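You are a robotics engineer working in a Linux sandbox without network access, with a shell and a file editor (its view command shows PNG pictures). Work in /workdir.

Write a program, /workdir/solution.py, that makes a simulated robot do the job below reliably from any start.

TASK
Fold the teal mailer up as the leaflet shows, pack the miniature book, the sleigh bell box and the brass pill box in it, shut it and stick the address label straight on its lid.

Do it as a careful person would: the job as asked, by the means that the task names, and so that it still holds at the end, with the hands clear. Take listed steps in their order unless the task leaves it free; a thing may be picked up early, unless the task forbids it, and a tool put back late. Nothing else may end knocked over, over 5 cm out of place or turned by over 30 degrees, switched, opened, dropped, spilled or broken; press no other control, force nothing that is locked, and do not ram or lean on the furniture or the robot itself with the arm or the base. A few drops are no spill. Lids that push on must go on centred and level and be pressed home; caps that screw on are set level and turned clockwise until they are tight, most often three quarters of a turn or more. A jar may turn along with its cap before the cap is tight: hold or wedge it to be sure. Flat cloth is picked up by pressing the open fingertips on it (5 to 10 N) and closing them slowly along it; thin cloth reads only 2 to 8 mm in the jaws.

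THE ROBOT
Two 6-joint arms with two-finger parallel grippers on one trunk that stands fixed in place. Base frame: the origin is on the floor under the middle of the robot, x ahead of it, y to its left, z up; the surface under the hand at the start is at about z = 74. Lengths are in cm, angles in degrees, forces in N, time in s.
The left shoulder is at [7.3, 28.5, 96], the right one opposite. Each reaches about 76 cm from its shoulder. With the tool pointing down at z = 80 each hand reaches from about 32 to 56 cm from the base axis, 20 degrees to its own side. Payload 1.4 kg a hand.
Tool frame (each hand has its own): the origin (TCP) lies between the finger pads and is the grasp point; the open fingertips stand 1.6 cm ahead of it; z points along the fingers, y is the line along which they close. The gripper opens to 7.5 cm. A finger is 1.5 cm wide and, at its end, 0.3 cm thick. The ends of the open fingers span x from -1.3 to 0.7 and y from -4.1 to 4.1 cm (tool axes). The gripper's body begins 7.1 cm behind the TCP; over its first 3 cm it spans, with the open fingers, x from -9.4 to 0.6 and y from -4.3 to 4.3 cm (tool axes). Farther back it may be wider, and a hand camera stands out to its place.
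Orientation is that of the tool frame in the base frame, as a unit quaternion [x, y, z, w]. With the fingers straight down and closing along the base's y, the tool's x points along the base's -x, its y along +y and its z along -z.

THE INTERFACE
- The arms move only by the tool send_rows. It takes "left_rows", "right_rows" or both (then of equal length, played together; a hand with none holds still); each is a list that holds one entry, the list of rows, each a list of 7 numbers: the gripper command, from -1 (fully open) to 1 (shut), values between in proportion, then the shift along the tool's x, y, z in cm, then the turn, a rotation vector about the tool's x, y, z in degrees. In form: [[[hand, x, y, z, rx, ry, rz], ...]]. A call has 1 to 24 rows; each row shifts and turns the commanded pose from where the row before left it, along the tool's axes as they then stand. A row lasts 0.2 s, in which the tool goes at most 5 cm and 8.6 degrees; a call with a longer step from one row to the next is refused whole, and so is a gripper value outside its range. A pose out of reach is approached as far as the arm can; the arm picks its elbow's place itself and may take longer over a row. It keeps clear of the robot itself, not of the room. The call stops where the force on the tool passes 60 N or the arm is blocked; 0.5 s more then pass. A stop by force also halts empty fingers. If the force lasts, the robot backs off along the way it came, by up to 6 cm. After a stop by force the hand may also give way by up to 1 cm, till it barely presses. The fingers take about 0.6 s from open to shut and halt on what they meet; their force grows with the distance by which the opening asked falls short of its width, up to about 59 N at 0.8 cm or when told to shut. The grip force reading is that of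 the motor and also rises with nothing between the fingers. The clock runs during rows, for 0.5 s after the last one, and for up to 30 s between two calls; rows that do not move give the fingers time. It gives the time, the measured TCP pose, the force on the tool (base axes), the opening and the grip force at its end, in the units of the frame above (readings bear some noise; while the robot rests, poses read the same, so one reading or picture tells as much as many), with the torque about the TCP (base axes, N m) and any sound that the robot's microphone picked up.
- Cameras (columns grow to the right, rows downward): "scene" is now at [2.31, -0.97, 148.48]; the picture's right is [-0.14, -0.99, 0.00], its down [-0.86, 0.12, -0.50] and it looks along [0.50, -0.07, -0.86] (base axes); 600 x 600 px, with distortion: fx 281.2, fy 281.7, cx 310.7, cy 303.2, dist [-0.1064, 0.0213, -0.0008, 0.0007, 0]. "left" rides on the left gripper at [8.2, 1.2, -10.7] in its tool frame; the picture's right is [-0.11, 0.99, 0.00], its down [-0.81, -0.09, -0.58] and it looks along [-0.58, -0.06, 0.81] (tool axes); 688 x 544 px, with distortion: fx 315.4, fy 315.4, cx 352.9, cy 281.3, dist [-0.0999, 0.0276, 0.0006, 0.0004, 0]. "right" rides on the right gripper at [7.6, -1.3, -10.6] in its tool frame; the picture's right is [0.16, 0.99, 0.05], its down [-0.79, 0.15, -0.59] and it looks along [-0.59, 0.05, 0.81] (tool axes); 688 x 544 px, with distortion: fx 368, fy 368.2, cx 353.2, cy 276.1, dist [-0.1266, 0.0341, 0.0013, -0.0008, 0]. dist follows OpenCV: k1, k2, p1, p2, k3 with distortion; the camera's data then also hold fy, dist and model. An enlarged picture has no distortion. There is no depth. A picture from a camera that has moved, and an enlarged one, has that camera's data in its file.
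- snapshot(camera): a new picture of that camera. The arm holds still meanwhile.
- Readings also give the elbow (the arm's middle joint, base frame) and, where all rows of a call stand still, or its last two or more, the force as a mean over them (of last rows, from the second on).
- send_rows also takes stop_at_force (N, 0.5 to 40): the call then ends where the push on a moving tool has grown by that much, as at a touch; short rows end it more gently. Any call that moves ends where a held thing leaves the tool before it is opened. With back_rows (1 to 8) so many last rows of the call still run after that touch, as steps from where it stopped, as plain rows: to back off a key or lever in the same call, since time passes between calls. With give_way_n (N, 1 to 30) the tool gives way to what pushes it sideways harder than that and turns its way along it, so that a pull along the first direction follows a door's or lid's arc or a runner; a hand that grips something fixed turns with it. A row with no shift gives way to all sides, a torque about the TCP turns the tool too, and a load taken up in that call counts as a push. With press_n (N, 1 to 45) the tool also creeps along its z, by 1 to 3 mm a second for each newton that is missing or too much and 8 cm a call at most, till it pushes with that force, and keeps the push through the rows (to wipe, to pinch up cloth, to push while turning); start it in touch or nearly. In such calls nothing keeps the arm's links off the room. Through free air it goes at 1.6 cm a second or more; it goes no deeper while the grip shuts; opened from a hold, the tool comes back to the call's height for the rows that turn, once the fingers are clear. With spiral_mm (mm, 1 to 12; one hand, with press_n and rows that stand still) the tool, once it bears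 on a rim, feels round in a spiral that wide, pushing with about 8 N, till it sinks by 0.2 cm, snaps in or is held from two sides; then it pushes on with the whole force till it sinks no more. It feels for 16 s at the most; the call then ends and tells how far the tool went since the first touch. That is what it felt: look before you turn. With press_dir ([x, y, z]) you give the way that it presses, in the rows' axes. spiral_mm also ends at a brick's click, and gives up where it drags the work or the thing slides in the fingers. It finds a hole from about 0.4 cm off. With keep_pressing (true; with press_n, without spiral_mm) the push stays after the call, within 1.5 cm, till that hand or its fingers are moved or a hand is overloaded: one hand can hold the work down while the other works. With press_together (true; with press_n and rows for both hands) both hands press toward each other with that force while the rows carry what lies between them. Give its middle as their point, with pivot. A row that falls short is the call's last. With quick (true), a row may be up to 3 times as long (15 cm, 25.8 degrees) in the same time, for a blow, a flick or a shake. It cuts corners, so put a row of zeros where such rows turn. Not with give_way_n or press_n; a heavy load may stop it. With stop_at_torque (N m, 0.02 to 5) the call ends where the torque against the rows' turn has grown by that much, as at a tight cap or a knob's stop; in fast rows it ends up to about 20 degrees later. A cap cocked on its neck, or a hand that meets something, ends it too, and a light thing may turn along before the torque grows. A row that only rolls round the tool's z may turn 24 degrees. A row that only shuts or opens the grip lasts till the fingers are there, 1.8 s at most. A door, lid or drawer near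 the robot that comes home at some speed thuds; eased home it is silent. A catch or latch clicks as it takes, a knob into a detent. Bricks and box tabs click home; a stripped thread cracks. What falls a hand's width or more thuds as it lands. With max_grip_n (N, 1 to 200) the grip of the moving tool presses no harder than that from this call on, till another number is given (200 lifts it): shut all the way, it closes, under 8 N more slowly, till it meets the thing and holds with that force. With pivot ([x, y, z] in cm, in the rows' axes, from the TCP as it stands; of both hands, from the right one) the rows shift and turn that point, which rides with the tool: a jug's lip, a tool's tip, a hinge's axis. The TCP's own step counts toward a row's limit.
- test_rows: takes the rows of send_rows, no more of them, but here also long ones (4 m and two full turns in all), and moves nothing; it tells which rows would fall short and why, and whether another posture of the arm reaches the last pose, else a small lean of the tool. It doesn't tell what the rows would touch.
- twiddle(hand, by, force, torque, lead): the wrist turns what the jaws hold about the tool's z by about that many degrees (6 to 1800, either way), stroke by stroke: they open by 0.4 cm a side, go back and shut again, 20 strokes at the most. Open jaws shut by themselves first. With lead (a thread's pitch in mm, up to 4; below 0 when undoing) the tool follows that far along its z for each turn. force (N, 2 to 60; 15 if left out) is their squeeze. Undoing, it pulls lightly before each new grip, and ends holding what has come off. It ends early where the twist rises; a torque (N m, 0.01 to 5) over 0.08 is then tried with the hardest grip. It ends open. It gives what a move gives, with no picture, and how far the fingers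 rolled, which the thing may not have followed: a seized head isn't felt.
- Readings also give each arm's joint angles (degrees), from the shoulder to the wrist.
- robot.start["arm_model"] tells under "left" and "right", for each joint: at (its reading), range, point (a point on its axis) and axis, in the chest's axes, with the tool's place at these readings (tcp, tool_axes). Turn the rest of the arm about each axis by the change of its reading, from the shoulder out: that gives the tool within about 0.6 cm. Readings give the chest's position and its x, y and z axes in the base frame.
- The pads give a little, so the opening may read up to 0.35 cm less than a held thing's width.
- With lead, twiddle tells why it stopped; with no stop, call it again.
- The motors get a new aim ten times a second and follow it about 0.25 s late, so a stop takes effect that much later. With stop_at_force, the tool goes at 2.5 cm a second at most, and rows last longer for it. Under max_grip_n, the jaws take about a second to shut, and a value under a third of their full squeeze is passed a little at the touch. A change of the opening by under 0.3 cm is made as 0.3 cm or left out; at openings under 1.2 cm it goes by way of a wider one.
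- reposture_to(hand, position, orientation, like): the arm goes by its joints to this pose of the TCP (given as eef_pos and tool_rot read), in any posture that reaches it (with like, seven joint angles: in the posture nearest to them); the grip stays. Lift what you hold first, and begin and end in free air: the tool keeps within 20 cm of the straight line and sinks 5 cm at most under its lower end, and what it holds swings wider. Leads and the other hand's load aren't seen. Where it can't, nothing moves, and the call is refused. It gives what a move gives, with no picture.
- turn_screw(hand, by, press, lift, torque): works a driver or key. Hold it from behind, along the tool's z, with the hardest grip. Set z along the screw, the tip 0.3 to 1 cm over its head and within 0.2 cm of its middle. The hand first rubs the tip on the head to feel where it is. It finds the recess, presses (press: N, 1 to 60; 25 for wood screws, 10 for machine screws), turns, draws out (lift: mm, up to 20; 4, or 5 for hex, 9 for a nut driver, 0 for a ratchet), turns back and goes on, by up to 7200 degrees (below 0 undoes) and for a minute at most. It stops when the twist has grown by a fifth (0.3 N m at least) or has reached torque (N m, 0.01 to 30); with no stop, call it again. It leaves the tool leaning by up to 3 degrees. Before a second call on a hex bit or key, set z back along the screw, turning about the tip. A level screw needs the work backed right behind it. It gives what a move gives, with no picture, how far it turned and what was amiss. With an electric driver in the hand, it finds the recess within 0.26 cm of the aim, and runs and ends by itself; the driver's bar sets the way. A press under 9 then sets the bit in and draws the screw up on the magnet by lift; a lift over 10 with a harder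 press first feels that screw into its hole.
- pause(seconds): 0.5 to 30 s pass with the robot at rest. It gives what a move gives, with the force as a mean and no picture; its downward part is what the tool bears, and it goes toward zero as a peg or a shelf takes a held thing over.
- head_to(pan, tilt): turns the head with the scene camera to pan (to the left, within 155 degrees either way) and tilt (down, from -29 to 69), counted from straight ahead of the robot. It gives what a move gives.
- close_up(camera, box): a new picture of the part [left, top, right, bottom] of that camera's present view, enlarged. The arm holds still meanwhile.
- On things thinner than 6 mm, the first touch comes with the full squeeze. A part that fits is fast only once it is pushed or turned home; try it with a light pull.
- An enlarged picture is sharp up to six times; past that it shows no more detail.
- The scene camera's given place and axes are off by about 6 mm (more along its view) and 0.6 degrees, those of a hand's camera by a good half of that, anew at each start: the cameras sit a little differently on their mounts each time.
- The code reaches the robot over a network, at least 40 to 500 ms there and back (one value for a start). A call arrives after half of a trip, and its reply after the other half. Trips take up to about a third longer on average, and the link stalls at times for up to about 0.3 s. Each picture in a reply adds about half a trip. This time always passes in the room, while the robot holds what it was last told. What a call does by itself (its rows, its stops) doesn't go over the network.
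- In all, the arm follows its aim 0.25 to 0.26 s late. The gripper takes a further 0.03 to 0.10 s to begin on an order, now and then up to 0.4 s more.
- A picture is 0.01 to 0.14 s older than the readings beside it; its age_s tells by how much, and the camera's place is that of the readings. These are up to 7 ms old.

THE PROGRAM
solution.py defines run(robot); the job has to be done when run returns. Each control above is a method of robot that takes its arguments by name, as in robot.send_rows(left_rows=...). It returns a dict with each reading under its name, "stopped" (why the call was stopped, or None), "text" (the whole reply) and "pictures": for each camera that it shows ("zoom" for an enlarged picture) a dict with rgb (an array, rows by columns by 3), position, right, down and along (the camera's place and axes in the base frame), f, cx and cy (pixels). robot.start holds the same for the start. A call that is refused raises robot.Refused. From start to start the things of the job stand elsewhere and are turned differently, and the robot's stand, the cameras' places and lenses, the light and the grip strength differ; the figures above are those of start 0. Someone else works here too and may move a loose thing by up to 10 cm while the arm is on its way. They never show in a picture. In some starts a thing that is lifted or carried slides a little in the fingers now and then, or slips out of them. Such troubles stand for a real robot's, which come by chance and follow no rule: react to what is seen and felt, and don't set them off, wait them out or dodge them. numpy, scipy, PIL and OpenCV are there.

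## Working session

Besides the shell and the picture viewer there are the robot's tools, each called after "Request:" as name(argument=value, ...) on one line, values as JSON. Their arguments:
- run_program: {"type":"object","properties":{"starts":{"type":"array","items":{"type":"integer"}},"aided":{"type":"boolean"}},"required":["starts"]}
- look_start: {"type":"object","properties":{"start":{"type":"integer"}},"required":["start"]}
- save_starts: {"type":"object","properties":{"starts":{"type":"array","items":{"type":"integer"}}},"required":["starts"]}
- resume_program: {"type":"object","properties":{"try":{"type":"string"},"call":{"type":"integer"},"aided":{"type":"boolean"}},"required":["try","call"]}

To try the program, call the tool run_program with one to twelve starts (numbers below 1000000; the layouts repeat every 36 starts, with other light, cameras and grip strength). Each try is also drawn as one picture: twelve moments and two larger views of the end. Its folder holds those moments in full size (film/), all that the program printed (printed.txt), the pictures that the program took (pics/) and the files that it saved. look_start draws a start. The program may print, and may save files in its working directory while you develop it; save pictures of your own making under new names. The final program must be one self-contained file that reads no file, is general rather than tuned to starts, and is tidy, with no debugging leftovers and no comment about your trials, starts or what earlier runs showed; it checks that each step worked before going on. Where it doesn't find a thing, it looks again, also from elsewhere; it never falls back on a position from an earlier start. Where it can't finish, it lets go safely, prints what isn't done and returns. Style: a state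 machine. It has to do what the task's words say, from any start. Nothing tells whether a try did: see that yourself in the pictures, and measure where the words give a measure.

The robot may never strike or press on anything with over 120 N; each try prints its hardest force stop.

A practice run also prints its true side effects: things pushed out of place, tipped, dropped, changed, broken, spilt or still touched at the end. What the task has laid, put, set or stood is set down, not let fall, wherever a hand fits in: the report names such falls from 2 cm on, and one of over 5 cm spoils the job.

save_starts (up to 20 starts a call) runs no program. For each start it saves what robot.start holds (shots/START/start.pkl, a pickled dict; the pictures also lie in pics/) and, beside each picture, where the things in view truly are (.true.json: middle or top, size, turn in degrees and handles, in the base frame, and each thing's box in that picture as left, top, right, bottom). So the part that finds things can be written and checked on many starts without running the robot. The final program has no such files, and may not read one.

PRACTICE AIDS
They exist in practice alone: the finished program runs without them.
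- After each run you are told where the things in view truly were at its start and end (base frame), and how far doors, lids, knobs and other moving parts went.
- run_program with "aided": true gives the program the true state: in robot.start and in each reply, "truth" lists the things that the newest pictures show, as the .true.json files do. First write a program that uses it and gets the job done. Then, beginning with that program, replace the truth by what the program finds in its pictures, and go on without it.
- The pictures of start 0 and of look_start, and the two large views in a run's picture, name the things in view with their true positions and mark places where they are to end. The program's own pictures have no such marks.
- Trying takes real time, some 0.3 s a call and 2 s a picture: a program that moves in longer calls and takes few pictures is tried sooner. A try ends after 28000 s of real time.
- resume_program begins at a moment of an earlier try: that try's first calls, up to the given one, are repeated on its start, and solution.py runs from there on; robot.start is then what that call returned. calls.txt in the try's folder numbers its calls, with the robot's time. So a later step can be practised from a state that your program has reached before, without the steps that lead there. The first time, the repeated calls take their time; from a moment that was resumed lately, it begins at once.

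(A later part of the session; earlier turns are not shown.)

View /workdir/pics/inside140.png

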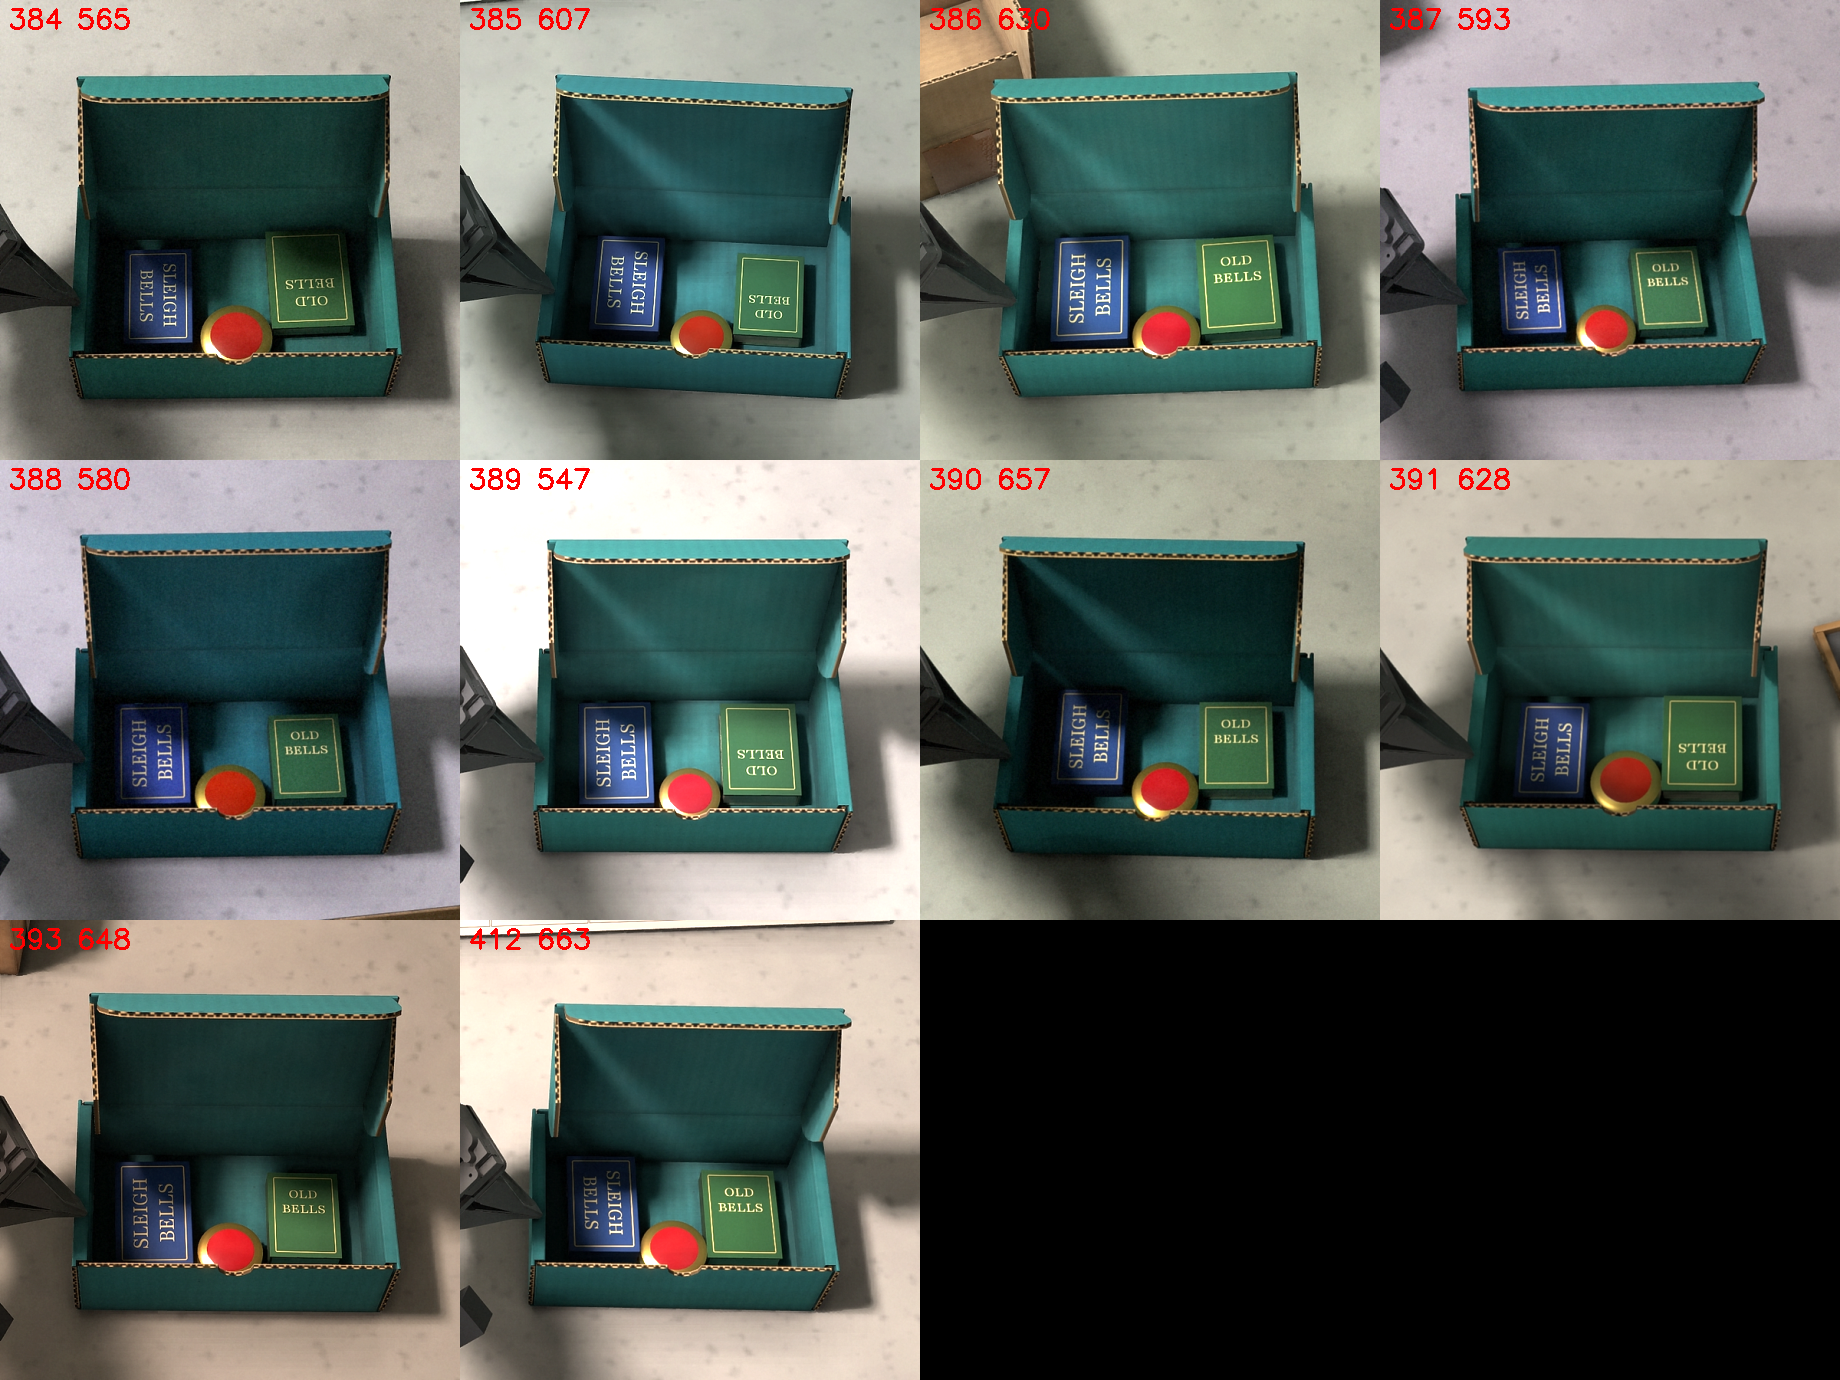

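View /workdir/pics/end140.png

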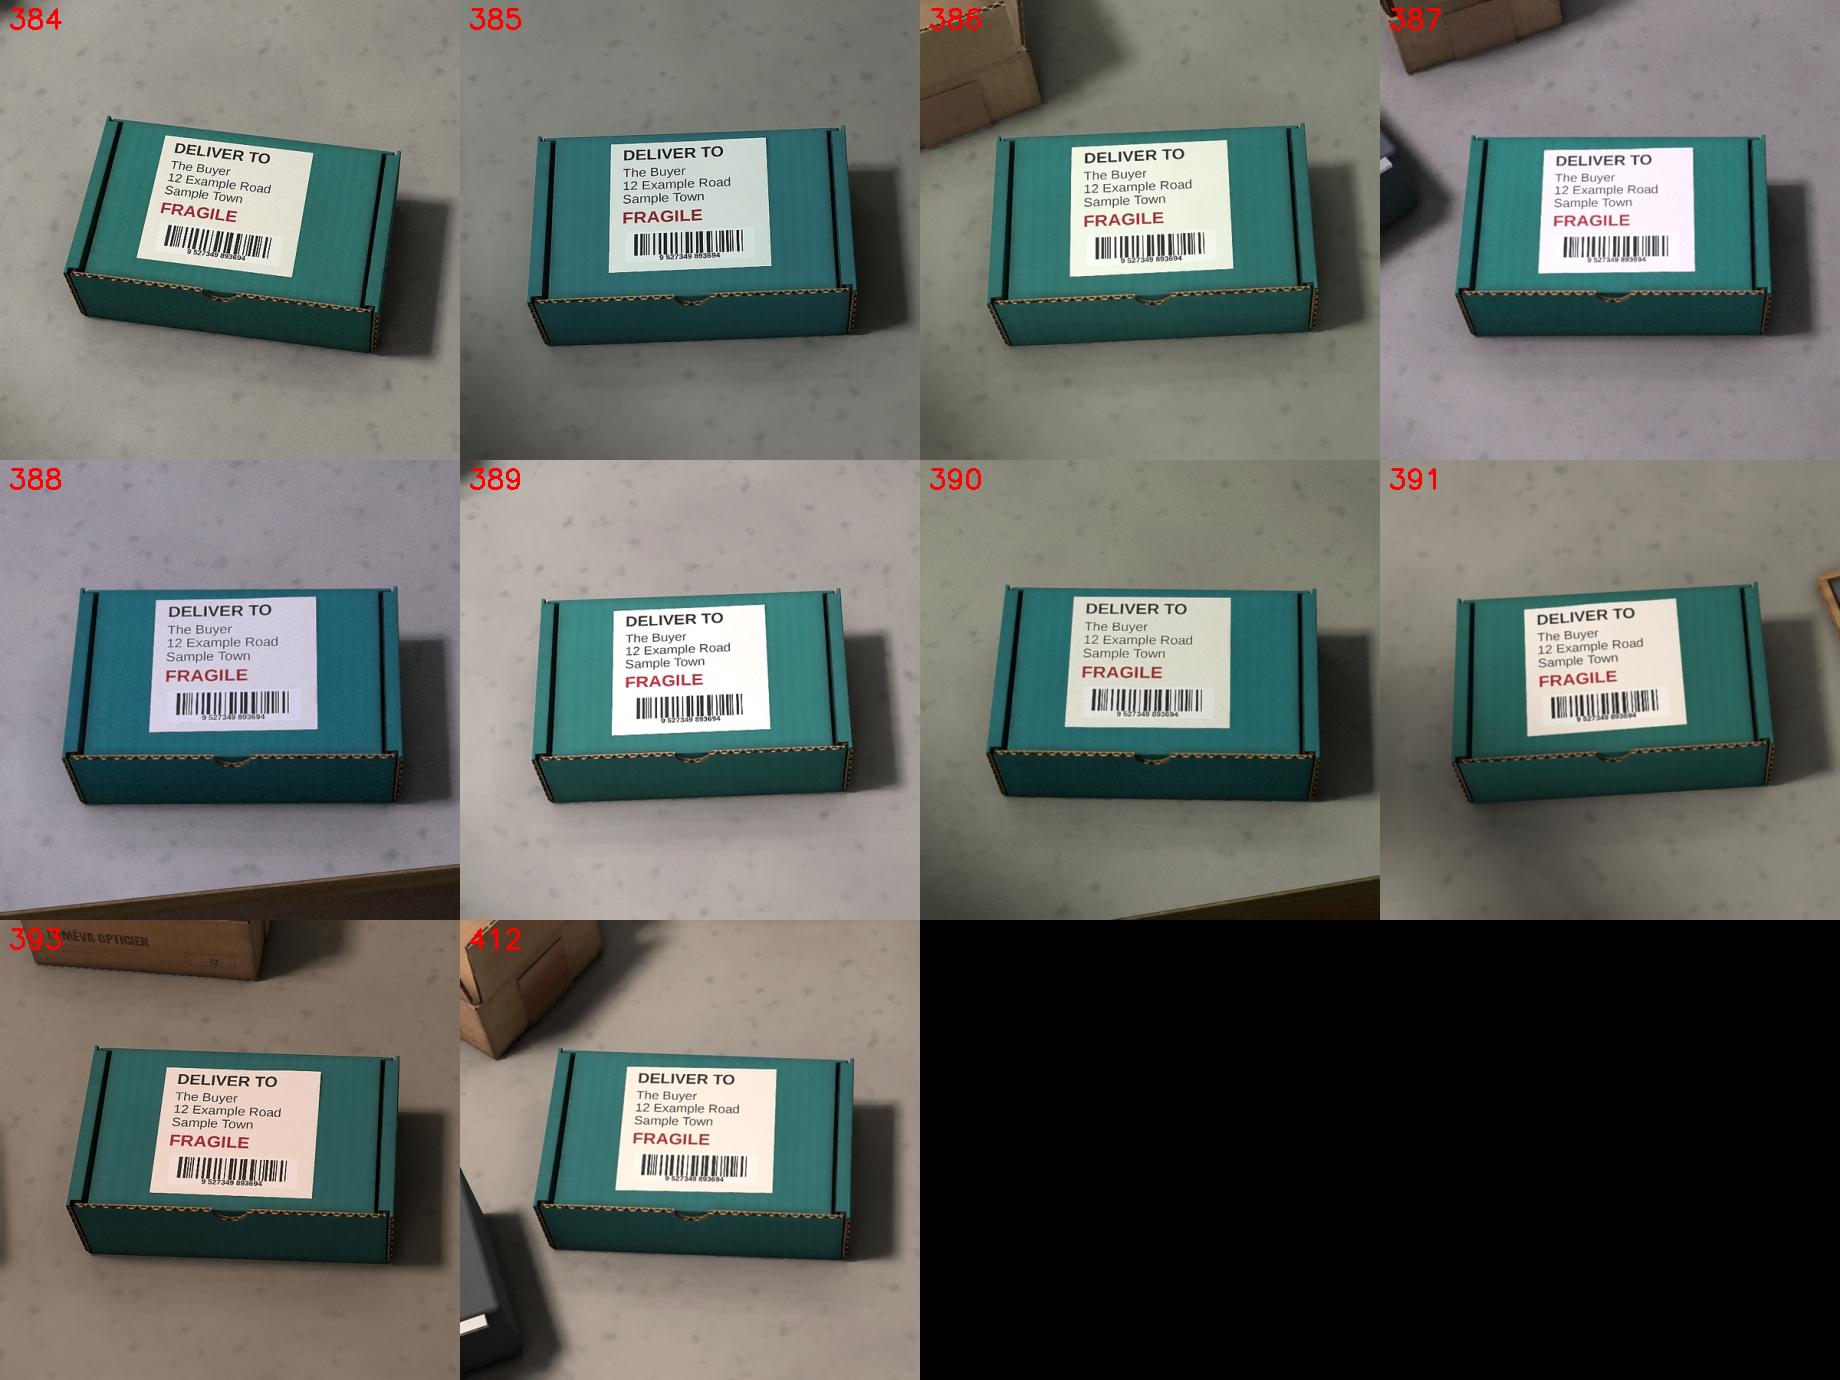

